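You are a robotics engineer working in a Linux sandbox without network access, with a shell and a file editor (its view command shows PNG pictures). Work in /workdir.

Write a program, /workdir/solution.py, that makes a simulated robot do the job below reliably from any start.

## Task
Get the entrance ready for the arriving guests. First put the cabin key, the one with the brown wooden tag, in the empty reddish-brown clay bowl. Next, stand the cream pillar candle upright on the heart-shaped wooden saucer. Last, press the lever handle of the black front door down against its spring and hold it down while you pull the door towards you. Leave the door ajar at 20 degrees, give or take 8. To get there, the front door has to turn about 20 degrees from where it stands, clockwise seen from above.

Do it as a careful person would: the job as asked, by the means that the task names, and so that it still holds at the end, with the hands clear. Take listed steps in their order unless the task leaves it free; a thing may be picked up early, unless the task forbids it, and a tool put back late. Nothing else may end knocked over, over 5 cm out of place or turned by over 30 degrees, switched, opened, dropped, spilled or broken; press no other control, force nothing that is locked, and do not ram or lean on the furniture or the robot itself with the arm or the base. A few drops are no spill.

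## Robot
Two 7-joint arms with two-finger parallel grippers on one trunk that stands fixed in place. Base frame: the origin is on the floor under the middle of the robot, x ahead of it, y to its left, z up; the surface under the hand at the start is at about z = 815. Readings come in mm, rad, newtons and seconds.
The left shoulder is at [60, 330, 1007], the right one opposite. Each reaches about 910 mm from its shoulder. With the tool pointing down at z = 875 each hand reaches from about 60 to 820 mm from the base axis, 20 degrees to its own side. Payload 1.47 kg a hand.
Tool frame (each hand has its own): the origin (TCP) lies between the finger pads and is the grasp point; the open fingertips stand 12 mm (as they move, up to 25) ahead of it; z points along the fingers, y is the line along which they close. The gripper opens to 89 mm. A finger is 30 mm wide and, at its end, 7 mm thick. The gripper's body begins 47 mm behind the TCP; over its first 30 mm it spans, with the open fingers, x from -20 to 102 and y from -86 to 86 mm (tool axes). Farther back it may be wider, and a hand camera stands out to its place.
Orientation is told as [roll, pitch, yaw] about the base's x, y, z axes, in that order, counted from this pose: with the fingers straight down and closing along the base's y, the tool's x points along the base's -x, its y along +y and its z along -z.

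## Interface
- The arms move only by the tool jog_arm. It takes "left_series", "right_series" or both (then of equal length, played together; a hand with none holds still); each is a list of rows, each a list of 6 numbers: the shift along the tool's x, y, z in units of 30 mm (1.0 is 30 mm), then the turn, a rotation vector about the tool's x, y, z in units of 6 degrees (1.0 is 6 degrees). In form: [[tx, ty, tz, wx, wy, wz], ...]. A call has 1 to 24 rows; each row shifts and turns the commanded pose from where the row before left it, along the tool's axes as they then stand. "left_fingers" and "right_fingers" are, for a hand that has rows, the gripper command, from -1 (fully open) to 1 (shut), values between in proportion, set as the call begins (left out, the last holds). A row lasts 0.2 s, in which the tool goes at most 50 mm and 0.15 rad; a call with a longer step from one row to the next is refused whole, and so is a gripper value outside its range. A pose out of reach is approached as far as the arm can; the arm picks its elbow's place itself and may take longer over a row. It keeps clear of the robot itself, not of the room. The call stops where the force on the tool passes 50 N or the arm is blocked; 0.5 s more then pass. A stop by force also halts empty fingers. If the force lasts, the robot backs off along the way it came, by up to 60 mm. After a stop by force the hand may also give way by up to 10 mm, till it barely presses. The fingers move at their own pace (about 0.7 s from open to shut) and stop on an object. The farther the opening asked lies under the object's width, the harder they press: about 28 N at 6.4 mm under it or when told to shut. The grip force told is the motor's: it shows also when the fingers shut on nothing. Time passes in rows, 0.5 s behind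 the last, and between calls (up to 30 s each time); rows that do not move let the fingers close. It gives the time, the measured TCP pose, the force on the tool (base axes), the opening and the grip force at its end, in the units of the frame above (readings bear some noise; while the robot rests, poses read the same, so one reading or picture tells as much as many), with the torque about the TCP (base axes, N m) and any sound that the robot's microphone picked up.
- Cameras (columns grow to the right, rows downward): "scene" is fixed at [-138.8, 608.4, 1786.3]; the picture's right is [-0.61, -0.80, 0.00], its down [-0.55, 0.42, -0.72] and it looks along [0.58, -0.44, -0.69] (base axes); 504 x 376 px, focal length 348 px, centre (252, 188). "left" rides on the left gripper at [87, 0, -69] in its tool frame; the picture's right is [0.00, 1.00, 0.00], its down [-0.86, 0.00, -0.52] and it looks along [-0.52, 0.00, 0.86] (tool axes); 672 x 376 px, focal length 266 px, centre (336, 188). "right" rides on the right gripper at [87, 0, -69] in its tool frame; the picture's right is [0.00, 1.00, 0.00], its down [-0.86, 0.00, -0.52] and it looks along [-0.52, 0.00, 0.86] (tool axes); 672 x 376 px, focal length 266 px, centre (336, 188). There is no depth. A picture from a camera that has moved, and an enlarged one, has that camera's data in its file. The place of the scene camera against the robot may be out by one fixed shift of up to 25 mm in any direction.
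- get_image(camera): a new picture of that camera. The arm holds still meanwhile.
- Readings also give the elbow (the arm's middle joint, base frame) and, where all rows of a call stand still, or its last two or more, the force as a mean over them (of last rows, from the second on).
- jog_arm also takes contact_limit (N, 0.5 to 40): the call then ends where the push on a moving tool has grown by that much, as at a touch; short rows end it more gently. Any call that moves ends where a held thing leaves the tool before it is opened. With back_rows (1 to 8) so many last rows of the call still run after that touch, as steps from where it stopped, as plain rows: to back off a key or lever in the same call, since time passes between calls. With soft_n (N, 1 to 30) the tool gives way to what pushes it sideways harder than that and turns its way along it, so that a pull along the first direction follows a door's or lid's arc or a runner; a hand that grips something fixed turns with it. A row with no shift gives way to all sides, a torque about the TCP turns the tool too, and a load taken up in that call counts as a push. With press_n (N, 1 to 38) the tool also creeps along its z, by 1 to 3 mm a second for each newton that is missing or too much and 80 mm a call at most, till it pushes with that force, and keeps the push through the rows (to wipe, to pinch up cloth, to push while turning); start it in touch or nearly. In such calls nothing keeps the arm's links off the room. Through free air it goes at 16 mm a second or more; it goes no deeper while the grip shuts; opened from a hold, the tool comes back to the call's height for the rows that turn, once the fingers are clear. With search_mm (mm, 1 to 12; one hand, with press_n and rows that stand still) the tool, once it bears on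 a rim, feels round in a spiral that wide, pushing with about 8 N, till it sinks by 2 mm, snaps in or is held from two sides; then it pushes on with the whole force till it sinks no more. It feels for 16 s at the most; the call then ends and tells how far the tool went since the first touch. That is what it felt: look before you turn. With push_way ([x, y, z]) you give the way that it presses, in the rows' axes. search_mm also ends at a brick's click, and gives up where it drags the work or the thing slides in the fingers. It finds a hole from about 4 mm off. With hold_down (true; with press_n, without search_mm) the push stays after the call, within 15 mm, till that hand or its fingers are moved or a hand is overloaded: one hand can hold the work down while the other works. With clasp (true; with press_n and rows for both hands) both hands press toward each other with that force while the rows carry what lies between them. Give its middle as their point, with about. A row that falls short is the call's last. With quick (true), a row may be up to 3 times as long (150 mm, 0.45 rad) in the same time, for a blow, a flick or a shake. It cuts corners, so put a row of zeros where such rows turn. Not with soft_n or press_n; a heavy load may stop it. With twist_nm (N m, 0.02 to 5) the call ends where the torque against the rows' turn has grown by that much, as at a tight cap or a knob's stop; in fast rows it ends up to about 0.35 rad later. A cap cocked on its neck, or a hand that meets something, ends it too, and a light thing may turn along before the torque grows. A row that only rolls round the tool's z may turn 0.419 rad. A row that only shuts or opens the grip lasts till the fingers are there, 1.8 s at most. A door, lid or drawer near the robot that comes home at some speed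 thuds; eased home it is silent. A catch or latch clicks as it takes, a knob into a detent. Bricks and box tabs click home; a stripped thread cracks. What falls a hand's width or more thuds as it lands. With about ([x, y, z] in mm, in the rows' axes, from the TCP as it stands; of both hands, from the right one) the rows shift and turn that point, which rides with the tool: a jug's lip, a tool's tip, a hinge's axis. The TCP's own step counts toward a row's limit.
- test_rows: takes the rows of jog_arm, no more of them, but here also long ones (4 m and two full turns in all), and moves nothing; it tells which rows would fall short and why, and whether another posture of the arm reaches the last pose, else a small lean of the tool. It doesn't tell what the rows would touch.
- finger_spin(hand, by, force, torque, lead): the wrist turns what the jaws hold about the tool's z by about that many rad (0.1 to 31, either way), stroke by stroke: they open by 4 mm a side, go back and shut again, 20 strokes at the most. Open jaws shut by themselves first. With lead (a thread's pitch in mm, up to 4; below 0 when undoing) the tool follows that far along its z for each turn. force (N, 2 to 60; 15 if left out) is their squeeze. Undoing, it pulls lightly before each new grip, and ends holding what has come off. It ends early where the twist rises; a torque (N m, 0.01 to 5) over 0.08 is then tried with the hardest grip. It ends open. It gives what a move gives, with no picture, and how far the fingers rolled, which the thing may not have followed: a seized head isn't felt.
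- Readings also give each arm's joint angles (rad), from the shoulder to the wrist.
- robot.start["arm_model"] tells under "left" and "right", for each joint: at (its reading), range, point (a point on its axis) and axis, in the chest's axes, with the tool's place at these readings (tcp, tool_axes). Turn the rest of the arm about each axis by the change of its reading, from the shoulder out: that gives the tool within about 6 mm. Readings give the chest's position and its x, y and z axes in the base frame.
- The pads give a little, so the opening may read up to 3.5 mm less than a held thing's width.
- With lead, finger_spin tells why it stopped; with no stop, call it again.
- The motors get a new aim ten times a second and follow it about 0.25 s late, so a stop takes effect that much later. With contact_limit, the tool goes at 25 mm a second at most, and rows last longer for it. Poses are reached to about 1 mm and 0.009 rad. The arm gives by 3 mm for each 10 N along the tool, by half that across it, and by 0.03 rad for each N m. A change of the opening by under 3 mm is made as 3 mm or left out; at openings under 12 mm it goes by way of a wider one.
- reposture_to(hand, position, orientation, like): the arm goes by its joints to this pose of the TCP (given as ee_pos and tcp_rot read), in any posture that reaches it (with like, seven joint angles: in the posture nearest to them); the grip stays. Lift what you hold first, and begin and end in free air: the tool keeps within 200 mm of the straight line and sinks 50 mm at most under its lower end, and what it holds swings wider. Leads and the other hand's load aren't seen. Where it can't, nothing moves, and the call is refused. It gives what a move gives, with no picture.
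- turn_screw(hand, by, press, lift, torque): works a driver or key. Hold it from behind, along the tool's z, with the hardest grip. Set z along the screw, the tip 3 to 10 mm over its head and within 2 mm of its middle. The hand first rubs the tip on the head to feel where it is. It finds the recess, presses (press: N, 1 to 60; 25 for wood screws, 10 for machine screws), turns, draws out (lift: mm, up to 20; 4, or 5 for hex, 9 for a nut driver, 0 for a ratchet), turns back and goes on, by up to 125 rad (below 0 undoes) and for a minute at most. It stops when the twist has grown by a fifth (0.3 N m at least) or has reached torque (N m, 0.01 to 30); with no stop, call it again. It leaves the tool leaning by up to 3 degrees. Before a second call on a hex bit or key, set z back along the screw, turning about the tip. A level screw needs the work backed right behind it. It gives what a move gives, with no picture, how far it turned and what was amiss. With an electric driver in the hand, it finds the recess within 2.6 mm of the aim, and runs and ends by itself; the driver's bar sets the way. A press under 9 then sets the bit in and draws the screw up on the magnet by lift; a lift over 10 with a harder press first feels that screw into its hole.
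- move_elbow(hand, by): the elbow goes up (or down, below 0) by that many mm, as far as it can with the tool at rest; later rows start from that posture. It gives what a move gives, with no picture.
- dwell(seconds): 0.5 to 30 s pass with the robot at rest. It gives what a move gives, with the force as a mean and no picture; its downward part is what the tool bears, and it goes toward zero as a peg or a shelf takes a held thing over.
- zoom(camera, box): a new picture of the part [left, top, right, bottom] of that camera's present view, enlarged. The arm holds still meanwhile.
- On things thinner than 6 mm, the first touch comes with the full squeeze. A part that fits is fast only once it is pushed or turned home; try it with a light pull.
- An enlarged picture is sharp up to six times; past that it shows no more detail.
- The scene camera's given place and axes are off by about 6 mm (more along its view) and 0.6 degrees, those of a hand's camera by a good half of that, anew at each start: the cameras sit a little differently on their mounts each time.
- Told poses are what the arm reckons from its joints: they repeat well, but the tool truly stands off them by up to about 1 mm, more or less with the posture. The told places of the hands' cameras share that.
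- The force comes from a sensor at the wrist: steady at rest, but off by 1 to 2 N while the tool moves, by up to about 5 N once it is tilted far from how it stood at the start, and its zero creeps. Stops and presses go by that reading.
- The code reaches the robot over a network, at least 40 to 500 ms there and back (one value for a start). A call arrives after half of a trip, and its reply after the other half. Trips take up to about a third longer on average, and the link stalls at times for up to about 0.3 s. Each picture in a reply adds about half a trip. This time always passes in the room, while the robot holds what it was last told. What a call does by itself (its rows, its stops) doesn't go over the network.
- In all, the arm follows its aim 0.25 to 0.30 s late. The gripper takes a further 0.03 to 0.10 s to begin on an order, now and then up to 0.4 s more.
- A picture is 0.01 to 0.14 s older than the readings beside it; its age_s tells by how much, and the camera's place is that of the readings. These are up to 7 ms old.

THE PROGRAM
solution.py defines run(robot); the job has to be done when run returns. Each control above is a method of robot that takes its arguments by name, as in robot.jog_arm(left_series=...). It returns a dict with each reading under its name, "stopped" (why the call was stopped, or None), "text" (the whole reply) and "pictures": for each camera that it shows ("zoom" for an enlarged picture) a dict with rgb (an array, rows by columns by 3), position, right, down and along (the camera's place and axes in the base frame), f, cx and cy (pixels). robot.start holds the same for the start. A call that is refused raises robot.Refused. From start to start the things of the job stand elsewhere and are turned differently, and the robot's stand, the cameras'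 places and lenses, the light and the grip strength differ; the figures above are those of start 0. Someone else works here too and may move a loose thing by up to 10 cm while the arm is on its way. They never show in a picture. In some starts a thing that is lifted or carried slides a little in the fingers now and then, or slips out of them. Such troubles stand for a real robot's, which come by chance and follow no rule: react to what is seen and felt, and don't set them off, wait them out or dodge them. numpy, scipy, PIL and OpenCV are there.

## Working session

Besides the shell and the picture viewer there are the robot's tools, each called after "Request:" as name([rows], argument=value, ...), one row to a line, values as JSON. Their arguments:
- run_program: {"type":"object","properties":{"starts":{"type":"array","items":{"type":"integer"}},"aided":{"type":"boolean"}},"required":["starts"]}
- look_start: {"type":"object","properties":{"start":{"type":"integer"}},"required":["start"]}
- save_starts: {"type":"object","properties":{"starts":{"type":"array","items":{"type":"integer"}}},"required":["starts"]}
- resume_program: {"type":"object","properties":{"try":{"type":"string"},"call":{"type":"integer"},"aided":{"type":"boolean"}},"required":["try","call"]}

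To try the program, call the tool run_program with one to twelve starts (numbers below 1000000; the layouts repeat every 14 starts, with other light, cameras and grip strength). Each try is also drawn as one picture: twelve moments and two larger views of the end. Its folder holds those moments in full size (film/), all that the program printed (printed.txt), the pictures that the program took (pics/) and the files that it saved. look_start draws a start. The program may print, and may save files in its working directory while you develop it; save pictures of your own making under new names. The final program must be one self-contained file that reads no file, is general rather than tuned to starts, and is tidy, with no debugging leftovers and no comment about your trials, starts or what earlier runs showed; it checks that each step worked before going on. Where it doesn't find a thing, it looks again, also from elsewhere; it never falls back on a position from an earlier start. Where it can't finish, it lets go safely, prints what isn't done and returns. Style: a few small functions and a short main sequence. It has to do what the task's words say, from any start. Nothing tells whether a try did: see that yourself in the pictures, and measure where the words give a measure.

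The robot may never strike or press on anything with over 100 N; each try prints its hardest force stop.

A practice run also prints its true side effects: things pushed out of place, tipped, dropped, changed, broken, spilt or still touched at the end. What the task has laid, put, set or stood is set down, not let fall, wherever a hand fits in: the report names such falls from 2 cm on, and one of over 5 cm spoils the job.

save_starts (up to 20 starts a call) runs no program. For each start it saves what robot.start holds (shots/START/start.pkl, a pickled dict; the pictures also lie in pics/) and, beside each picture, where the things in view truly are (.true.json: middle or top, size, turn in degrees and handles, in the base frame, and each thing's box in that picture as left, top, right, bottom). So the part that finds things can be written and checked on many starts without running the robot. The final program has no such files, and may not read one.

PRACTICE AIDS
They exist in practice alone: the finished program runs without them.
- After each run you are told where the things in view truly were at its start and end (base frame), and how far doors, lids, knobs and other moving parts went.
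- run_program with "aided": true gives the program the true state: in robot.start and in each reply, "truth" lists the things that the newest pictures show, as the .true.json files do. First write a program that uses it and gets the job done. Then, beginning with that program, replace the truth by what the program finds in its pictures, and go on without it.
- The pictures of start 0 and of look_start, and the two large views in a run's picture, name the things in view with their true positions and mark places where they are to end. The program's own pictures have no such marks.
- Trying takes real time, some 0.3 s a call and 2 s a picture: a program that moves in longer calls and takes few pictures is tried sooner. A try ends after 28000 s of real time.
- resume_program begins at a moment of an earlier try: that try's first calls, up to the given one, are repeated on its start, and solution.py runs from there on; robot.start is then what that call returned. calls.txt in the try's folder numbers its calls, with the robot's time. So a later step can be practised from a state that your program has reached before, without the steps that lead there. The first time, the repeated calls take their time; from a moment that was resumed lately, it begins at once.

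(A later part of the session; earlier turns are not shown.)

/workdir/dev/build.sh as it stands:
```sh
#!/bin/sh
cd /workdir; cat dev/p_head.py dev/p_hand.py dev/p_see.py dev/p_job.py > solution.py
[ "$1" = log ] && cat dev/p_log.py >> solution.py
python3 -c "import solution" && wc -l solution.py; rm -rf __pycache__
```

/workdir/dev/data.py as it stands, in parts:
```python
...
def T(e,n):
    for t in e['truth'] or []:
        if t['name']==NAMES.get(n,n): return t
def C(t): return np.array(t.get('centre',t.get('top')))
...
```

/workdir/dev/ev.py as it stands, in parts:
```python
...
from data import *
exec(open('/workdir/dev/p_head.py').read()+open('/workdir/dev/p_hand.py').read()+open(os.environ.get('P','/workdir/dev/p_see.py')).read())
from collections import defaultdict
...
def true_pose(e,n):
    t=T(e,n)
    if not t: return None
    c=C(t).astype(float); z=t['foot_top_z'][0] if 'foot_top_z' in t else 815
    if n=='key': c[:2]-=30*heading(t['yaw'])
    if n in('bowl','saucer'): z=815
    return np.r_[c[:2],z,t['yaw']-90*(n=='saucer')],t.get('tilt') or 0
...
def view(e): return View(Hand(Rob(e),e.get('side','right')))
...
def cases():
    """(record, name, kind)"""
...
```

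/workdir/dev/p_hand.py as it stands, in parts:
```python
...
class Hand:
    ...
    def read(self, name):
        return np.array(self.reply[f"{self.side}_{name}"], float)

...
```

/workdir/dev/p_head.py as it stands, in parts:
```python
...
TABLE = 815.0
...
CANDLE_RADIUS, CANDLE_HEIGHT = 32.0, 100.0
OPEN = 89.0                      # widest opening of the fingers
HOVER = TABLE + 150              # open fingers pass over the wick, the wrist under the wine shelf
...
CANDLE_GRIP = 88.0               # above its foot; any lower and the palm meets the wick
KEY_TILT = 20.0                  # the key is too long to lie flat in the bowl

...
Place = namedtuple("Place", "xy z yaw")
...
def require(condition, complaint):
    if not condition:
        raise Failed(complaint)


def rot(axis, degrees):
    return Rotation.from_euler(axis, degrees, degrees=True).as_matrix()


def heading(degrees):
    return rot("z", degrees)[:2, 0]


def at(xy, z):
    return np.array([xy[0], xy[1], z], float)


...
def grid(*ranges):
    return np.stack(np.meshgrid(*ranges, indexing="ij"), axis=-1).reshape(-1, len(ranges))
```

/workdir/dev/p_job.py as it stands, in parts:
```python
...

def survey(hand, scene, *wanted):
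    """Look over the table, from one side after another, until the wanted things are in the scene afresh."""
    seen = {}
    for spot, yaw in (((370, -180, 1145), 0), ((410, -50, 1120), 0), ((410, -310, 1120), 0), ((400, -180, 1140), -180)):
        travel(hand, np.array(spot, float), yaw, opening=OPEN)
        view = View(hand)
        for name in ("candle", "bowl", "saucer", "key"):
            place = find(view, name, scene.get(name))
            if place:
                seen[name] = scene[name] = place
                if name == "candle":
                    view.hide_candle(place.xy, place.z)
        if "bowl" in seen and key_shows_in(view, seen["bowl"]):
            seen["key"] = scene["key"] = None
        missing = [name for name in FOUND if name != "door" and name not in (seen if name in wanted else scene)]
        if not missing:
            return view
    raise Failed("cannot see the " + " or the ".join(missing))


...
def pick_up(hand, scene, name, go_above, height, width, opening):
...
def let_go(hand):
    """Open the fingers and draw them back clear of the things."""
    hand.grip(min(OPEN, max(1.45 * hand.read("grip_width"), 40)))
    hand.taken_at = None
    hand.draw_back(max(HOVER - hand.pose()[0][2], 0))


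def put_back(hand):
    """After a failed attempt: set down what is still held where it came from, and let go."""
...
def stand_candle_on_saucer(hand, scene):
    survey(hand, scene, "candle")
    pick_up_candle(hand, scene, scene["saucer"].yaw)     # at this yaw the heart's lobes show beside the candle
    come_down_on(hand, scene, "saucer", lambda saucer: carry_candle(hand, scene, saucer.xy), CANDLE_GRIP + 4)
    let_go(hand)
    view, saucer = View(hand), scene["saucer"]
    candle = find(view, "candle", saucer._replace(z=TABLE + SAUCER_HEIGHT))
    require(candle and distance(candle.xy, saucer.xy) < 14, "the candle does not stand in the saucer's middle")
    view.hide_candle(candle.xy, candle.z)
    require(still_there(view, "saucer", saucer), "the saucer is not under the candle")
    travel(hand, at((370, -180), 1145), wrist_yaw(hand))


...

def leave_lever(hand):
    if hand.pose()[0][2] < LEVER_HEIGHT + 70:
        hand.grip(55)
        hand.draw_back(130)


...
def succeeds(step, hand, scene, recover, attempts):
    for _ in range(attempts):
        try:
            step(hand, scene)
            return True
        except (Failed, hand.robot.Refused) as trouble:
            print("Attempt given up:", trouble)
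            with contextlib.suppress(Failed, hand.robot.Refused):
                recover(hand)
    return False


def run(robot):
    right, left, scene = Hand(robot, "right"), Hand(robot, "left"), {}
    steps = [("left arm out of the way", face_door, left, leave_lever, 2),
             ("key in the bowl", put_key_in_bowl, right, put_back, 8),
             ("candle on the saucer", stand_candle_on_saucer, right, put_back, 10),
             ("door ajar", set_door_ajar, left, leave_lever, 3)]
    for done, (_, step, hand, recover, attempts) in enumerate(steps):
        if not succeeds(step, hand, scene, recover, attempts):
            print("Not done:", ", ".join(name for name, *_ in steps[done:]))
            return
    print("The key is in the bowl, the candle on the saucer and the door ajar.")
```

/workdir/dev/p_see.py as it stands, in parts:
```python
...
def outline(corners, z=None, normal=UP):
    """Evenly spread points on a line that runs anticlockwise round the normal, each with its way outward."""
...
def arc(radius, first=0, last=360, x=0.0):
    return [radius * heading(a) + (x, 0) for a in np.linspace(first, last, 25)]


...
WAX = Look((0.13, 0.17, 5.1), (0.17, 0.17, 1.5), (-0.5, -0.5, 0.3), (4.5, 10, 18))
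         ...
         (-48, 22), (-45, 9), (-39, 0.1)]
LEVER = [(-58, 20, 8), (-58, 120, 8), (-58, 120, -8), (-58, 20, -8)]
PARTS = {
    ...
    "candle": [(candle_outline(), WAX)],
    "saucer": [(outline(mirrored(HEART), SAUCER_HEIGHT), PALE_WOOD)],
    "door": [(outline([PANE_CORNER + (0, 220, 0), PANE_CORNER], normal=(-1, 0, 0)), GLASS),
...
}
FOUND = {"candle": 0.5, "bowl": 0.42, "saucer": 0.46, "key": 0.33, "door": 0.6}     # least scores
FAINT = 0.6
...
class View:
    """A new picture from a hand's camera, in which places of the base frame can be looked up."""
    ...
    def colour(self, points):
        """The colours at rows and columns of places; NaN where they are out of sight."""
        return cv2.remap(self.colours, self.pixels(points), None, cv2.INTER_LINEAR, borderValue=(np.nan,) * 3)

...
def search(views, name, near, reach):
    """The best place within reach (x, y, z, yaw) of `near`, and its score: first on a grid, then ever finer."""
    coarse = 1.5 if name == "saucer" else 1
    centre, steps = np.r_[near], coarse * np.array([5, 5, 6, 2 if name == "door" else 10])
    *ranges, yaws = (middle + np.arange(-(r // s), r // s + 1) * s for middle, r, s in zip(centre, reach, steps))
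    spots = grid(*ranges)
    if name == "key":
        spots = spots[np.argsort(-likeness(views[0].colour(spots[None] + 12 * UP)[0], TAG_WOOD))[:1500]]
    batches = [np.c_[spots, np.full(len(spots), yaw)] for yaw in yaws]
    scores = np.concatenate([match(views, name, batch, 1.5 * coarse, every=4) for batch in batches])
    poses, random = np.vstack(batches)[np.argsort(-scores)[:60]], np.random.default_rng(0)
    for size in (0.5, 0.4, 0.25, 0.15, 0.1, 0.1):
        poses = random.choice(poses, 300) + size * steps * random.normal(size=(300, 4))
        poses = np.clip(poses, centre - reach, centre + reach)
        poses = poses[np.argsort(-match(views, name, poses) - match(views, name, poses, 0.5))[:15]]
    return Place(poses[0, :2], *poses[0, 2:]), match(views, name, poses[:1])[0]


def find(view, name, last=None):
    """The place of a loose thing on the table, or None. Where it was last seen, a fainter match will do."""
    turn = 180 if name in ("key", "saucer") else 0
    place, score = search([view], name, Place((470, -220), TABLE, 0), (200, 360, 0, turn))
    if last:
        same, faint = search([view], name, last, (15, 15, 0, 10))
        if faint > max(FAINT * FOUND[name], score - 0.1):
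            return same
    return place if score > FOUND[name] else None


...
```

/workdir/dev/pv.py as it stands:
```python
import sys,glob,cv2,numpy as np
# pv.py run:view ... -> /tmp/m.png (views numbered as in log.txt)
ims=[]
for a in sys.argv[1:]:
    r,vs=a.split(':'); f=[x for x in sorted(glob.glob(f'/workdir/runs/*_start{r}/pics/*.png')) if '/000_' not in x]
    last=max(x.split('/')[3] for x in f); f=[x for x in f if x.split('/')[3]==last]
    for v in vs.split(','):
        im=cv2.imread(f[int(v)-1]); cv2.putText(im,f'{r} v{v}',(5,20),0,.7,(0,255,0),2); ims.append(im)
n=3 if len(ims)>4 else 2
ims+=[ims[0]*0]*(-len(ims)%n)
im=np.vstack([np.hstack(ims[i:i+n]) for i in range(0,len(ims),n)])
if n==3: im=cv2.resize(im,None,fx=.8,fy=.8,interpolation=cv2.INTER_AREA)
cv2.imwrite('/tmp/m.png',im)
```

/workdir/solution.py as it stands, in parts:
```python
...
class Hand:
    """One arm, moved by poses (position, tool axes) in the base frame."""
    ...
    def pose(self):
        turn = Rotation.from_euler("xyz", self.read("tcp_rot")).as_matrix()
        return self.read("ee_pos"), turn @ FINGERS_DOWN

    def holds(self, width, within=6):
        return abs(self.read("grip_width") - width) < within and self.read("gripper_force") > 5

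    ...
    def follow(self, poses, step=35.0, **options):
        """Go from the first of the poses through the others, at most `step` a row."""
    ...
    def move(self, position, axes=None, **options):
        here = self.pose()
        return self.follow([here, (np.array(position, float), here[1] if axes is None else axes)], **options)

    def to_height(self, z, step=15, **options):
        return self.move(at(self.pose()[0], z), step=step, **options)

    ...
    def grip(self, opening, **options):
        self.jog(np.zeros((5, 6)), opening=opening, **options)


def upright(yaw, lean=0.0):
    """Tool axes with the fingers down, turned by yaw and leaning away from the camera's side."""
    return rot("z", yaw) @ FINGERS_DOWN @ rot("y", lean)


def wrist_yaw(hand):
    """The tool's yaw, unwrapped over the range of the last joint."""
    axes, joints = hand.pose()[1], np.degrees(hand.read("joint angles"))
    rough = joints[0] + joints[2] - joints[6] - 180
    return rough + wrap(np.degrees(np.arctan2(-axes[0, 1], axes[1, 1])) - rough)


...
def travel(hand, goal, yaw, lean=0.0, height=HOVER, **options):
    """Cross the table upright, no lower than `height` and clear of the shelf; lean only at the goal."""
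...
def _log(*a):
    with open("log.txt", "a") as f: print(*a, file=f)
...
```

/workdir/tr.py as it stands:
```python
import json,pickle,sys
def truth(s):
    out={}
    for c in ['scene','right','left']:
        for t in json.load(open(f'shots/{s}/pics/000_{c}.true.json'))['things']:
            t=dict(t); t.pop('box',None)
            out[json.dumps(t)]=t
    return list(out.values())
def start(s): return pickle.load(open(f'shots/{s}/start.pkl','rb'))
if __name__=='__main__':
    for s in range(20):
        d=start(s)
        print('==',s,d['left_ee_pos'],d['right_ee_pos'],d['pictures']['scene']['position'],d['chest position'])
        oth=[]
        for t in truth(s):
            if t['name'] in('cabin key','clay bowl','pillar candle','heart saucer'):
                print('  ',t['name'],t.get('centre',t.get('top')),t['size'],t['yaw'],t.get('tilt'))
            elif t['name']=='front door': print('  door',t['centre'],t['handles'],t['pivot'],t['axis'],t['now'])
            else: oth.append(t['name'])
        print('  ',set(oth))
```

```bash
cd /workdir; grep -n -B14 -A16 "slipped" runs/014_start129/log.txt | cut -c1-160; grep -h " | " runs/014*/log.txt | cut -c1-170
```

```text
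29-   v7 key r200 [ 438.4 -324.5  815.    75.4] 0.54
30-   v7 key r15 [ 392.9 -190.8  815.    90.2] 0.00
31-58.0 travel/come_down_on [ 496. -142.  964.] w88.9 g0 F[-0.  0.  0.] 
32-   v8 candle r200 [ 429.9 -121.6  815.     0. ] 0.69
33-   v8 candle r15 [ 481.2 -145.8  815.     0.2] 0.05
34-60.9 travel/come_down_on [ 429. -122.  965.] w88.9 g0 F[-0. -0.  0.] 
35-   v9 candle r200 [ 433.1 -123.7  815.     0. ] 0.93
36-   v9 candle r15 [ 433.1 -123.7  815.     5. ] 0.93
37-63.0 travel/come_down_on [ 434. -123.  965.] w88.9 g0 F[0. 0. 0.] 
38-66.3 to_height/come_down_on [ 433. -123.  902.] w88.9 g0 F[-0.  0. -0.] 
39-   v10 candle r7 [ 433.7 -123.8  815.     7. ] 0.71
40-69.2 grip/pick_up [ 433. -124.  903.] w63.7 g27 F[ 0. -0.  0.] 
41-71.0 to_height/pick_up [ 433. -124.  948.] w63.7 g27 F[-0. -0. -3.] 
42-73.6 carry_candle/come_down_on [471. -54. 952.] w8.4 g27 F[ 0. -0.  1.] stopped in row 7 (right hand): the held thing left the tool; the commanded pose is no
43:FAILED the candle slipped out
44-75.8 grip/let_go [471. -54. 952.] w39.5 g0 F[-0.  0.  0.] 
45-76.9 draw_back/let_go [470. -55. 965.] w39.5 g0 F[-0.  0.  0.] 
46-80.2 travel/survey [ 370. -179. 1146.] w88.9 g0 F[-0.  0.  0.] 
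47-   v11 candle r200 [ 455.4 -126.4  815.     0. ] 0.48
48-   v11 candle r15 [ 448.1 -128.8  815.     3.8] 0.37
49-   v11 bowl r200 [ 431.4 -308.9  815.     0. ] 0.72
50-   v11 bowl r15 [ 432.2 -308.1  815.   -11.9] 0.72
51-   v11 saucer r200 [493.   -7.8 815.  -25.1] 0.84
52-   v11 saucer r15 [492.8  -8.  815.  -25.2] 0.84
53-   v11 key r200 [ 438.6 -324.3  815.    76.1] 0.48
54-87.5 travel/survey [ 411.  -50. 1120.] w88.9 g0 F[-0. -0.  0.] 
55-   v12 candle r200 [ 462.5 -111.   815.     0. ] 0.48
56-   v12 candle r15 [ 448.1 -114.3  815.    -2.1] 0.29
57-   v12 bowl r200 [ 431.1 -309.8  815.     0. ] 0.71
58-   v12 bowl r15 [ 431.5 -309.8  815.   -14.9] 0.71
59-   v12 saucer r200 [493.3  -7.5 815.  -24.9] 0.84
158.2 turn_door/set_door_ajar [ 427.  501. 1023.] w15.5 g28 F[10. 18. -0.]  | heard: thud
155.8 turn_door/set_door_ajar [ 425.  445. 1019.] w16.0 g28 F[ 7. 12. -0.]  | heard: thud
127.2 turn_door/set_door_ajar [ 424.  505. 1028.] w15.6 g28 F[2. 2. 0.]  | heard: thud
144.5 turn_door/set_door_ajar [ 476.  451. 1025.] w15.6 g28 F[4. 7. 0.]  | heard: thud
```

```bash
cd /workdir; python3 dev/pv.py 129:10,11,12,15; grep -B2 -A1 thud runs/014*/log.txt | cut -c14-130
```

```text
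t104/log.txt-150.7 turn_door/set_door_ajar [422. 490. 975.] w16.4 g28 F[11. 21.  4.] 
t104/log.txt-154.2 turn_door/set_door_ajar [ 427.  501. 1017.] w15.5 g28 F[10. 22.  1.] 
t104/log.txt:158.2 turn_door/set_door_ajar [ 427.  501. 1023.] w15.5 g28 F[10. 18. -0.]  | heard: thud
t104/log.txt-161.1 grip/leave_lever [ 427.  501. 1023.] w55.2 g0 F[ 0.  0. -0.] 

t125/log.txt-146.6 turn_door/set_door_ajar [422. 437. 975.] w16.3 g28 F[11. 22.  8.] 
t125/log.txt-150.3 turn_door/set_door_ajar [ 425.  444. 1014.] w15.7 g28 F[10. 19.  0.] 
t125/log.txt:155.8 turn_door/set_door_ajar [ 425.  445. 1019.] w16.0 g28 F[ 7. 12. -0.]  | heard: thud
t125/log.txt-159.1 grip/leave_lever [ 425.  444. 1019.] w54.7 g0 F[ 0.  0. -0.] 

t127/log.txt-119.4 turn_door/set_door_ajar [421. 497. 976.] w16.3 g28 F[12. 23. -4.] 
t127/log.txt-122.9 turn_door/set_door_ajar [ 426.  504. 1024.] w16.1 g28 F[ 6. 11.  0.] 
t127/log.txt:127.2 turn_door/set_door_ajar [ 424.  505. 1028.] w15.6 g28 F[2. 2. 0.]  | heard: thud
t127/log.txt-129.3 grip/leave_lever [ 424.  505. 1029.] w55.2 g0 F[-0.  0.  0.] 

t135/log.txt-136.9 turn_door/set_door_ajar [472. 444. 975.] w16.4 g28 F[11. 22. -2.] 
t135/log.txt-140.4 turn_door/set_door_ajar [ 478.  451. 1023.] w15.9 g28 F[ 8. 15.  0.] 
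t135/log.txt:144.5 turn_door/set_door_ajar [ 476.  451. 1025.] w15.6 g28 F[4. 7. 0.]  | heard: thud
t135/log.txt-147.0 grip/leave_lever [ 476.  451. 1025.] w55.2 g0 F[-0. -0.  0.] 
```

View /tmp/m.png

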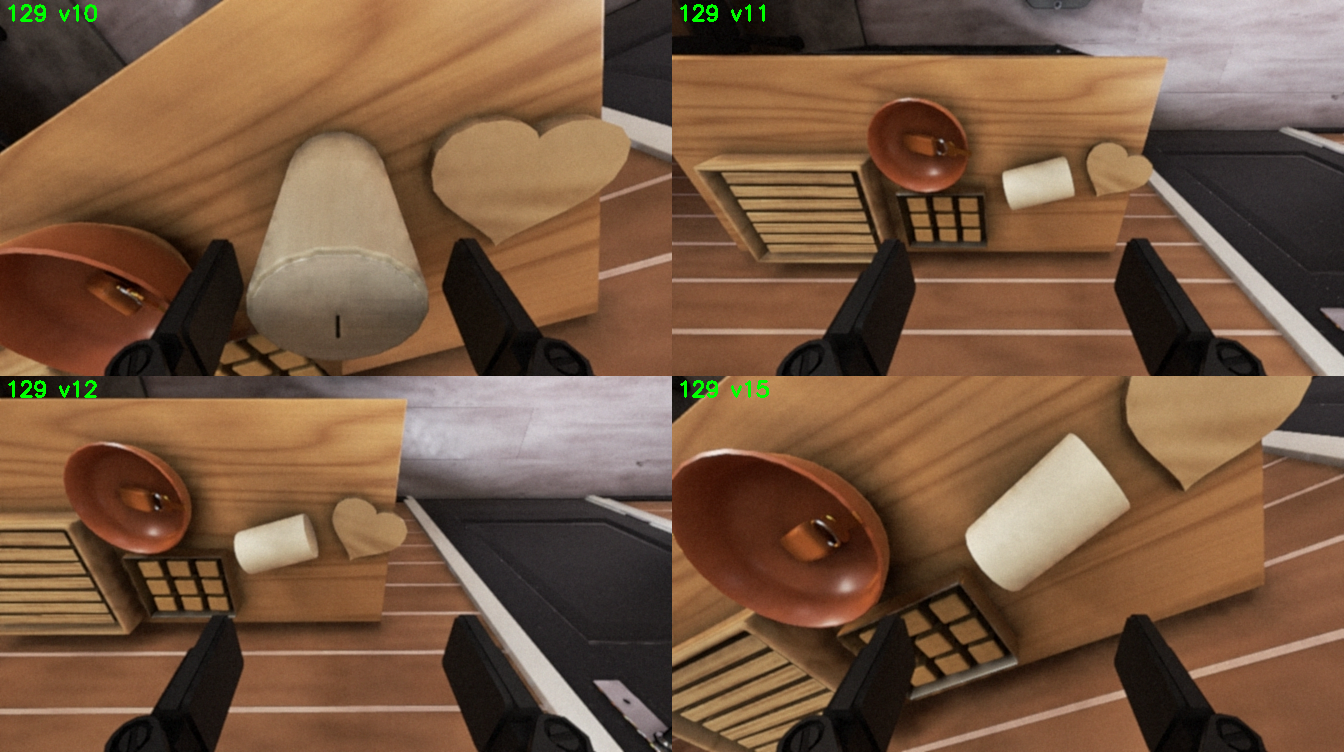

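```bash
cd /workdir; cat dev/kin.py; python3 - <<'E'
import tr,numpy as np
np.set_printoptions(precision=2,suppress=True)
m=tr.start(0)['arm_model']['right']
for k,v in m.items(): print(k,np.array(v).tolist())
E
grep -n "lib\|class\|def " dev/lib.py | head -30; grep -n "^4[0-9] \|^3[0-9] " runs/014_start129/calls.txt | tr '\n' ';'
```

```text
import numpy as np, pickle
from scipy.spatial.transform import Rotation as Rot
from scipy.optimize import least_squares
M=pickle.load(open('/workdir/shots/0/start.pkl','rb'))['arm_model']
R0=np.diag([-1.,1,-1])
def fk(side,q,pts=False):
    m=M[side]; R=np.eye(3); t=np.zeros(3); P=[]
    for a,p,ax,qi in zip(m['at'],m['point'],m['axis'],q):
        p=np.array(p); P.append(R@p+t+[0,0,1007])
        r=Rot.from_rotvec(np.array(ax)*(qi-a)).as_matrix()
        t=R@(p-r@p)+t; R=R@r
    out=R@m['tcp']+t+[0,0,1007], R@np.array(m['tool_axes']).T
    return (*out,np.array(P)) if pts else out
def ik(side,p,R,q0,w=1):
    lo,hi=np.array(M[side]['range']).T
    def f(q):
        a,b=fk(side,q)
        return np.r_[a-p,300*Rot.from_matrix(b@R.T).as_rotvec(),w*(q-q0)]
    r=least_squares(f,np.clip(q0,lo+.01,hi-.01),bounds=(lo,hi))
    return r.x,np.linalg.norm(r.fun[:6])
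def rot(ax,deg): return Rot.from_euler(ax,deg,degrees=True).as_matrix()
if __name__=='__main__':
    np.set_printoptions(precision=2,suppress=True,linewidth=150)
    for yaw in (90,-90):
      for tilt in (45,60):
        for px,py in((702,322),(702,422)):
            print('yaw',yaw,'tilt',tilt,px,py)
            R=rot('y',-tilt)@rot('z',yaw)@R0
            q=np.array([0,-.3,0,1.8,0,1.6,-1.57 if yaw>0 else 1.57])
            piv=np.array([px,py,1020.]); hinge=np.array([px-4,py+720,0.]); g=piv+[-58,80,0]
            for nm,l,d,back in(('pre',0,0,150),('grip',0,0,0),('down',40,0,0),('',40,10,0),('open',40,20,0),('up',0,20,0),('back',0,20,90)):
                p=piv+rot('x',-l)@(g-back*R[:,2]-piv); p=hinge+rot('z',-d)@(p-hinge)
                q,e=ik('left',p,rot('z',-d)@rot('x',-l)@R,q)
                print('  ',nm,p.round(),q,round(e,1),fk('left',q,True)[2][3].round())
at [0.75189, -0.2227, -0.09704, 1.70798, -0.02217, 1.65667, -2.48675]
range [[-3.05433, 3.05433], [-2.02458, 2.05949], [-3.05433, 3.05433], [-0.05236, 3.15905], [-3.05433, 3.05433], [-1.65806, 3.10669], [-3.05433, 3.05433]]
point [[60.0, -330.0, 0.0], [60.0, -330.0, 0.0], [12.7, -374.2, 285.8], [53.4, -343.1, 297.3], [319.8, -140.4, 403.4], [319.8, -140.4, 403.4], [380.0, -94.2, 306.3]]
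axis [[0.0, 0.0, 1.0], [-0.683, 0.7304, 0.0], [-0.1613, -0.1508, 0.9753], [-0.6109, 0.7915, 0.0214], [0.7899, 0.6074, 0.0844], [-0.6095, 0.7928, -0.0007], [-0.0006, -0.0014, -1.0]]
slides [False, False, False, False, False, False, False]
tcp [379.9, -94.4, 156.5]
tool_axes [[-1.0, -0.0005, 0.0006], [-0.0005, 1.0, -0.0014], [-0.0006, -0.0014, -1.0]]
5:def rot(axis, deg): return Rotation.from_euler(axis, deg, degrees=True).as_matrix()
6:class Arm:
7:    def __init__(s, robot, side): s.robot, s.side, s.last = robot, side, robot.start
8:    def read(s, n): return np.array(s.last[f"{s.side}_{n}"])
10:    def pos(s): return s.read("ee_pos")
12:    def axes(s): return Rotation.from_euler("xyz", s.read("tcp_rot")).as_matrix() @ DOWN
13:    def jog(s, rows, width=None, **k):
17:    def show(s): print(s.last['t'], s.side, s.pos, s.read('tcp_rot'), 'F', s.read('wrist_force'), 'T', s.read('wrist_torque'), 'w', s.read('grip_width'), s.read('gripper_force'), 'q', s.read('joint angles'), s.last['stopped'])
18:    def rows(s, poses, step=35, turn=7):
27:    def follow(s, poses, step=35, turn=7, **k):
32:    def go(s, p, R=None, **k): return s.follow([(p, s.axes if R is None else R)], **k)
33:    def repost(s, p, R, like):
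35:    def look(s):
37:    def grip(s, w, n=4): return s.jog(np.zeros((n, 6)), width=w)
30:30 73.6 s jog_arm;31:31 75.8 s jog_arm;32:32 76.9 s jog_arm;33:33 80.2 s jog_arm;34:34 80.5 s get_image;35:35 87.5 s jog_arm;36:36 87.8 s get_image;37:37 96.9 s jog_arm;38:38 97.2 s get_image;39:39 107.8 s jog_arm;40:40 110.1 s jog_arm;41:41 110.4 s get_image;42:42 121.7 s jog_arm;43:43 123.1 s jog_arm;44:44 123.4 s get_image;45:45 125.9 s jog_arm;46:46 127.0 s jog_arm;47:47 130.4 s jog_arm;48:48 130.7 s get_image;49:49 137.6 s jog_arm;
```

```bash
cd /workdir
python3 - <<'E'
p='dev/p_see.py'; s=open(p).read()
def rep(a,b):
    global s
    assert s.count(a)==1,a
    s=s.replace(a,b)
rep('''LEVER = [(''','''FALLEN = [(end * CANDLE_HEIGHT / 2, end * y, CANDLE_RADIUS + z) for end in (1, -1) for y, z in arc(CANDLE_RADIUS, 180, 0)]
LEVER = [(''')
rep('''    "saucer": [(''','''    "fallen candle": [(outline(FALLEN + FALLEN[:1]), WAX)],
    "saucer": [(''')
rep('FOUND = {"candle": 0.5,','FOUND = {"candle": 0.5, "fallen candle": 0.6,')
rep('''coarse = 1.5 if name == "saucer" else 1''','''coarse = 1.5 if name in ("saucer", "fallen candle") else 1''')
rep('''    turn = 180 if name in ("key", "saucer") else 0
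''','''    turn = {"key": 180, "saucer": 180, "fallen candle": 90}.get(name, 0)
''')
open(p,'w').write(s)
E
cat > /tmp/fc.py <<'E'
import sys; sys.path.insert(0,'/workdir/dev')
from ev import *
from multiprocessing import Pool
def go(part):
    F=[];i=0
    for e,n,kind in cases():
        if n!='candle' or (kind!='survey' and '129' not in e['run']) or e['run'][:3]=='006': continue
        i+=1
        if i%2!=part: continue
        tp=true_pose(e,n); v=view(e)
        p,s=search([v],'fallen candle',Place((470,-220),TABLE,0),(200,360,0,90)); _,s2=search([v],'candle',Place((470,-220),TABLE,0),(200,360,0,0))
        if tp and tp[1]>45:
            if e['n']<22: print(e['run'],e['n'],kind,np.r_[p],f'{s:.2f} {s2:.2f}',C(T(e,n)))
        else: F.append((s,s2))
    return F
F=np.array(sum(Pool(2).map(go,[0,1]),[])); print(len(F)); print(F[np.argsort(-F[:,0])[:8]].T); print(np.sort(F[:,1]-F[:,0])[:6])
E
OMP_NUM_THREADS=1 python3 /tmp/fc.py
```

```text
014_start129 12 survey [ 497.04 -132.44  815.    -73.3 ] 0.88 0.48 [ 499. -135.  847.]
014_start129 14 survey [ 496.96 -136.88  815.    -73.6 ] 0.80 0.69 [ 499. -135.  847.]
014_start129 16 survey [ 494.71 -134.71  815.    -74.59] 0.89 0.47 [ 499. -135.  847.]
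014_start129 18 survey [ 495.17 -133.42  815.    -74.21] 0.86 0.47 [ 499. -135.  847.]
014_start129 20 hover [ 498.87 -132.54  815.    -73.88] 0.91 0.45 [ 499. -135.  847.]
014_start129 11 survey [ 495.8  -133.91  815.    -74.13] 0.90 0.48 [ 499. -135.  847.]
014_start129 13 survey [ 494.8  -133.43  815.    -73.62] 0.85 0.47 [ 499. -135.  847.]
014_start129 15 hover [ 499.24 -133.02  815.    -73.41] 0.91 0.46 [ 499. -135.  847.]
014_start129 17 survey [ 497.37 -132.78  815.    -74.06] 0.87 0.47 [ 499. -135.  847.]
014_start129 19 survey [ 496.96 -136.66  815.    -73.35] 0.80 0.70 [ 499. -135.  847.]
014_start129 21 survey [ 494.83 -134.09  815.    -74.33] 0.90 0.47 [ 499. -135.  847.]
95
[[0.74 0.72 0.72 0.71 0.7  0.7  0.7  0.7 ]
 [0.88 0.85 0.86 0.84 0.92 0.82 0.91 0.88]]
[-0.03  0.    0.02  0.11  0.11  0.13]
```

```bash
cd /workdir; python3 - <<'E'
def rep(a,b):
    global s
    assert s.count(a)==1,a
    s=s.replace(a,b)
p='dev/p_see.py'; s=open(p).read()
rep('''def find(view, name, last=None):
    """The place of a loose thing on the table, or None. Where it was last seen, a fainter match will do."""
    turn = {"key": 180, "saucer": 180, "fallen candle": 90}.get(name, 0)
    place, score = search([view], name, Place((470, -220), TABLE, 0), (200, 360, 0, turn))
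''','''def search_table(views, name):
    turn = {"key": 180, "saucer": 180, "fallen candle": 90}.get(name, 0)
    return search(views, name, Place((470, -220), TABLE, 0), (200, 360, 0, turn))


def find(view, name, last=None):
    """The place of a loose thing, or None. Where it was last seen, a fainter match will do."""
    place, score = search_table([view], name)
''')
rep('"fallen candle": 0.6,','"fallen candle": 0.5,')
s+='''def wick_contrast(view, fallen):
    """How much a thin dark line stands out at that end of the fallen candle to which its yaw points."""
    lines = grid(np.arange(-12, 12.5, 0.5), np.arange(51.0, 60), [CANDLE_RADIUS])[:, [1, 0, 2]]
    light = view.colour((at(fallen.xy, TABLE) + lines @ rot("z", -fallen.yaw)).reshape(49, 9, 3))[..., 2]
    return np.nan_to_num(np.minimum(light[:-10], light[10:]) - light[5:-5]).mean(axis=1).max()


'''
open(p,'w').write(s)

p='dev/p_job.py'; s=open(p).read()
rep('''def survey(hand, scene, *wanted):''','''def look_from(hand, spot, yaw):
    travel(hand, np.array(spot, float), yaw, opening=OPEN)
    return View(hand)


def survey(hand, scene, *wanted):''')
rep('''    for spot, yaw in (((370, -180, 1145), 0), ((410, -50, 1120), 0), ((410, -310, 1120), 0), ((400, -180, 1140), -180)):
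        travel(hand, np.array(spot, float), yaw, opening=OPEN)
        view = View(hand)
        for name in ("candle", "bowl", "saucer", "key"):
''','''    for lookout in LOOKOUTS:
        view = look_from(hand, *lookout)
        for name in THINGS:
''')
rep('''for name in FOUND if name != "door" and name not in''','''for name in THINGS if name not in''')
rep('''    travel(hand, at((370, -180), 1145), wrist_yaw(hand))
''','''    travel(hand, np.array(LOOKOUTS[0][0], float), wrist_yaw(hand))


def tip_candle_up(hand, scene, fallen):
    """Lay the candle between the bowl and the saucer, grip it again at a slant and swing it upright."""
    def above_wick(candle):
        travel(hand, at(candle.xy + 25 * heading(candle.yaw), HOVER), candle.yaw - 180, opening=OPEN)

    def wick_shows(candle):
        above_wick(candle)
        return wick_contrast(View(hand), candle)

    scene["fallen candle"] = max(fallen, fallen._replace(yaw=fallen.yaw + 180), key=wick_shows)
    pick_up(hand, scene, "fallen candle", above_wick, CANDLE_RADIUS + 3, 2 * CANDLE_RADIUS, OPEN)
    way = scene["saucer"].xy - scene["bowl"].xy
    yaw = np.degrees(np.arctan2(-way[1], -way[0]))
    spot = scene["bowl"].xy + way / 2 - 33 * heading(yaw)
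    travel(hand, at(spot, TABLE + 80), yaw, height=TABLE + 98, step=20)
    hand.to_height(TABLE + CANDLE_RADIUS - 2, contact_limit=3)
    require(hand.holds(2 * CANDLE_RADIUS) and hand.pose()[0][2] < TABLE + 42, "cannot lay the candle down")
    hand.grip(OPEN)
    hand.move(at(spot, TABLE + CANDLE_RADIUS + 3), upright(yaw, -30))
    hand.grip(0)
    swing = [(at(spot, TABLE + 10 + heading(tip) @ (35, 75)), upright(yaw, tip - 30)) for tip in range(0, 91, 5)]
    require(not hand.follow([hand.pose()] + swing) and hand.holds(2 * CANDLE_RADIUS), "cannot tip the candle up")
    hand.to_height(TABLE + 60, contact_limit=3)
    let_go(hand)


def clear_up(hand, scene):
    """After a failed attempt at the table: empty the hand, and stand the candle up if it has fallen over."""
    put_back(hand)
    views = [look_from(hand, *lookout) for lookout in LOOKOUTS[2::-1]]
    fallen, score = search_table(views, "fallen candle")
    if score > max(FOUND["fallen candle"], search_table(views, "candle")[1]):
        print("The candle has fallen over.")
        for name in ("bowl", "saucer"):
            scene[name] = find(views[-1], name, scene.get(name)) or scene.get(name)
        try:
            tip_candle_up(hand, scene, fallen)
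        finally:
            put_back(hand)
''')
rep("recover(hand)","recover(hand, scene)")
rep("put_key_in_bowl, right, put_back, 8","put_key_in_bowl, right, clear_up, 8")
rep("stand_candle_on_saucer, right, put_back, 10","stand_candle_on_saucer, right, clear_up, 10")
rep("def leave_lever(hand):","def leave_lever(hand, scene=None):")
open(p,'w').write(s)

p='dev/p_head.py'; s=open(p).read()
rep('''KEY_TILT = 20.0 ''','''LOOKOUTS = [((370, -180, 1145), 0), ((410, -50, 1120), 0), ((410, -310, 1120), 0), ((400, -180, 1140), -180)]
THINGS = ("candle", "bowl", "saucer", "key")
KEY_TILT = 20.0 ''')
open(p,'w').write(s)
E
dev/build.sh log; cat >> solution.py <<'E'
def _run(robot):
    import pickle
    robot.start.setdefault("arm_model", pickle.load(open("/workdir/shots/0/start.pkl","rb"))["arm_model"]) if "arm_model" not in robot.start else None
    right, scene = Hand(robot, "right"), {}
    clear_up(right, scene)
    stand_candle_on_saucer(right, scene)
_wc = wick_contrast
def wick_contrast(v, f):
    c = _wc(v, f); _log("wick", f.yaw, c); return c
E
```

```text
704 solution.py
```

Request:
resume_program(try="014_start129", call=32, aided=true)

```text
start 129: the program ran to its end; ended at 227 s after 58 calls; force stops 0; side effects: none; picture: runs/015_start129/film.png
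truly, at the start (base frame, mm): cabin key middle [380.0, -156.0, 822.0], turned 90.0 degrees; clay bowl top [430.0, -306.0, 819.0], turned 90.0 degrees; pillar candle middle [497.0, -142.0, 865.0], turned 94.0 degrees; heart saucer middle [489.0, -23.0, 821.0], turned 64.0 degrees; front door middle [722.0, 700.0, 999.0], turned to 0.0 degrees (shut 0.0, open 100.0); red wine bottle middle [620.0, -120.0, 1450.0], turned -94.0 degrees; red wine bottle middle [620.0, -30.0, 1450.0], turned -94.0 degrees; red wine bottle middle [620.0, -210.0, 1450.0], turned -102.0 degrees; clay bowl middle [430.0, -306.0, 843.0], turned 90.0 degrees; wax firelighter middle [546.0, -251.0, 829.0], turned -89.0 degrees; red wine bottle middle [620.0, -300.0, 1450.0], turned -96.0 degrees; wax firelighter middle [580.0, -251.0, 829.0], turned -91.0 degrees; wax firelighter middle [545.0, -296.0, 829.0], turned -91.0 degrees; wax firelighter middle [616.0, -250.0, 829.0], turned -92.0 degrees; wax firelighter middle [581.0, -295.0, 829.0], turned -89.0 degrees; firelighter tin middle [580.0, -296.0, 830.0], turned -90.0 degrees
truly, at the end (base frame, mm): cabin key middle [433.0, -289.0, 854.0], turned 91.0 degrees; clay bowl top [430.0, -308.0, 819.0], turned 90.0 degrees; pillar candle middle [495.0, -5.0, 877.0], turned -108.0 degrees; heart saucer middle [495.0, -8.0, 821.0], turned 64.0 degrees; front door middle [722.0, 700.0, 999.0], turned to 0.0 degrees (shut 0.0, open 100.0); clay bowl middle [430.0, -308.0, 843.0], turned 90.0 degrees; front door lever middle [722.0, 411.0, 1021.0], turned to -0.0 degrees (shut 0.0, open 40.0); wax firelighter middle [546.0, -251.0, 829.0], turned -89.0 degrees; red wine bottle middle [620.0, -210.0, 1450.0], turned -102.0 degrees; red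 wine bottle middle [620.0, -120.0, 1450.0], turned -94.0 degrees; wax firelighter middle [545.0, -296.0, 829.0], turned -91.0 degrees; wax firelighter middle [580.0, -251.0, 829.0], turned -91.0 degrees; red wine bottle middle [620.0, -300.0, 1450.0], turned -96.0 degrees; wax firelighter middle [546.0, -340.0, 829.0], turned -89.0 degrees; wax firelighter middle [581.0, -295.0, 829.0], turned -89.0 degrees; red wine bottle middle [620.0, -30.0, 1450.0], turned -94.0 degrees
truly, parts that move: front door turns from 0 (shut) to 100 (open) degrees: 0 at the start, 0 to 0 on the way, 0 at the end; front door lever turns from 0 (shut) to 40 (open) degrees: -0 at the start, -0 to -0 on the way, -0 at the end
The candle has fallen over.
```

```bash
cd /workdir; cut -c1-125 runs/015_start129/log.txt | head -48; python3 dev/pv.py 129:4,5,7,8
```

```text
79.0 grip/let_go [470. -55. 965.] w56.7 g0 F[-0.  0.  0.] 
80.1 draw_back/let_go [470. -55. 965.] w56.7 g0 F[-0. -0.  0.] 
83.8 travel/look_from [ 410. -309. 1120.] w88.9 g0 F[-0.  0. -0.] 
87.5 travel/look_from [ 411.  -50. 1119.] w88.9 g0 F[-0. -0.  0.] 
90.4 travel/look_from [ 370. -180. 1146.] w88.9 g0 F[-0. -0.  0.] 
   v3 fallen candle r200 [ 495.6 -133.5  815.   -74.1] 0.88
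   v3 candle r200 [ 460.7 -144.8  815.     0. ] 0.31
   v3 bowl r200 [ 431.9 -308.6  815.     0. ] 0.72
   v3 saucer r200 [492.6  -8.4 815.  -25.7] 0.84
108.1 travel/above_wick [ 503. -157.  965.] w88.9 g0 F[-0. -0. -0.] 
wick -74.05951379164853 0.29337534
116.5 travel/above_wick [ 489. -109.  965.] w88.9 g0 F[ 0. -0. -0.] 
wick 105.94048620835147 -0.00053008395
124.8 travel/above_wick [ 503. -158.  965.] w88.9 g0 F[ 0.  0. -0.] 
   v6 fallen candle r200 [ 494.9 -135.6  815.   -73.7] 0.86
   v6 fallen candle r15 [ 495.1 -136.1  815.   -73.8] 0.86
127.5 travel/above_wick [ 502. -160.  965.] w88.9 g0 F[ 0.  0. -0.] 
133.1 to_height/come_down_on [ 502. -160.  849.] w88.9 g0 F[ 0.  0. -0.] 
   v7 fallen candle r7 [ 496.8 -142.5  815.   -78.8] 0.09
136.2 to_height/come_down_on [ 502. -161.  966.] w88.9 g0 F[-0. -0. -0.] 
137.4 travel/above_wick [ 502. -160.  964.] w88.9 g0 F[ 0. -0. -0.] 
   v8 fallen candle r200 [ 494.7 -136.1  815.   -74.1] 0.85
   v8 fallen candle r15 [ 495.2 -136.6  815.   -74. ] 0.85
140.7 travel/above_wick [ 502. -160.  965.] w88.9 g0 F[-0.  0. -0.] 
146.2 to_height/come_down_on [ 501. -160.  850.] w88.9 g0 F[ 0.  0. -0.] 
148.5 grip/pick_up [ 502. -160.  851.] w63.3 g27 F[-0. -0.  3.] 
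150.3 to_height/pick_up [ 501. -160.  894.] w63.3 g27 F[-0.  0. -3.] 
157.5 travel/tip_candle_up [ 469. -126.  895.] w63.3 g26 F[ 0.  0. -3.] 
160.4 to_height/tip_candle_up [ 468. -126.  852.] w63.3 g26 F[-0.  0. -3.] stopped in row 4 (right hand): the force on the to
162.5 grip/tip_candle_up [ 469. -126.  852.] w88.5 g0 F[-0.  0. -0.] 
164.4 tip_candle_up/clear_up [ 468. -126.  850.] w88.5 g0 F[-1.  0.  0.] 
166.6 grip/tip_candle_up [ 469. -126.  850.] w63.7 g27 F[-0.  0. -0.] 
171.3 tip_candle_up/clear_up [ 469. -126.  900.] w63.3 g26 F[ 0.  0. -4.] 
172.8 to_height/tip_candle_up [ 469. -126.  893.] w63.3 g26 F[ 0.  1. -3.] stopped in row 2 (right hand): the force on the to
175.1 grip/let_go [ 469. -126.  893.] w88.5 g0 F[ 0.  0. -1.] 
177.0 draw_back/let_go [ 457. -188.  930.] w88.5 g0 F[ 0.  1. -1.] 
179.0 grip/let_go [ 457. -187.  929.] w88.5 g0 F[ 0.  1. -1.] 
180.4 draw_back/let_go [ 450. -218.  946.] w88.5 g0 F[ 0.  0. -1.] 
187.6 travel/look_from [ 371. -181. 1145.] w88.5 g0 F[ 0.  0. -0.] 
   v9 candle r200 [ 469. -120.  815.    0.] 0.92
   v9 bowl r200 [ 432.4 -308.3  815.     0. ] 0.74
   v9 bowl r15 [ 432.2 -308.5  815.     0.8] 0.75
   v9 saucer r200 [492.7  -8.3 815.  -25.8] 0.82
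   v9 saucer r15 [492.8  -8.4 815.  -25.5] 0.82
   v9 key r200 [ 438.8 -324.5  815.    76.4] 0.51
196.1 travel/come_down_on [ 468. -119.  965.] w88.5 g0 F[ 0.  0. -0.] 
   v10 candle r200 [ 471.3 -120.4  815.     0. ] 0.94
   v10 candle r15 [ 471.2 -120.5  815.    10. ] 0.94
```

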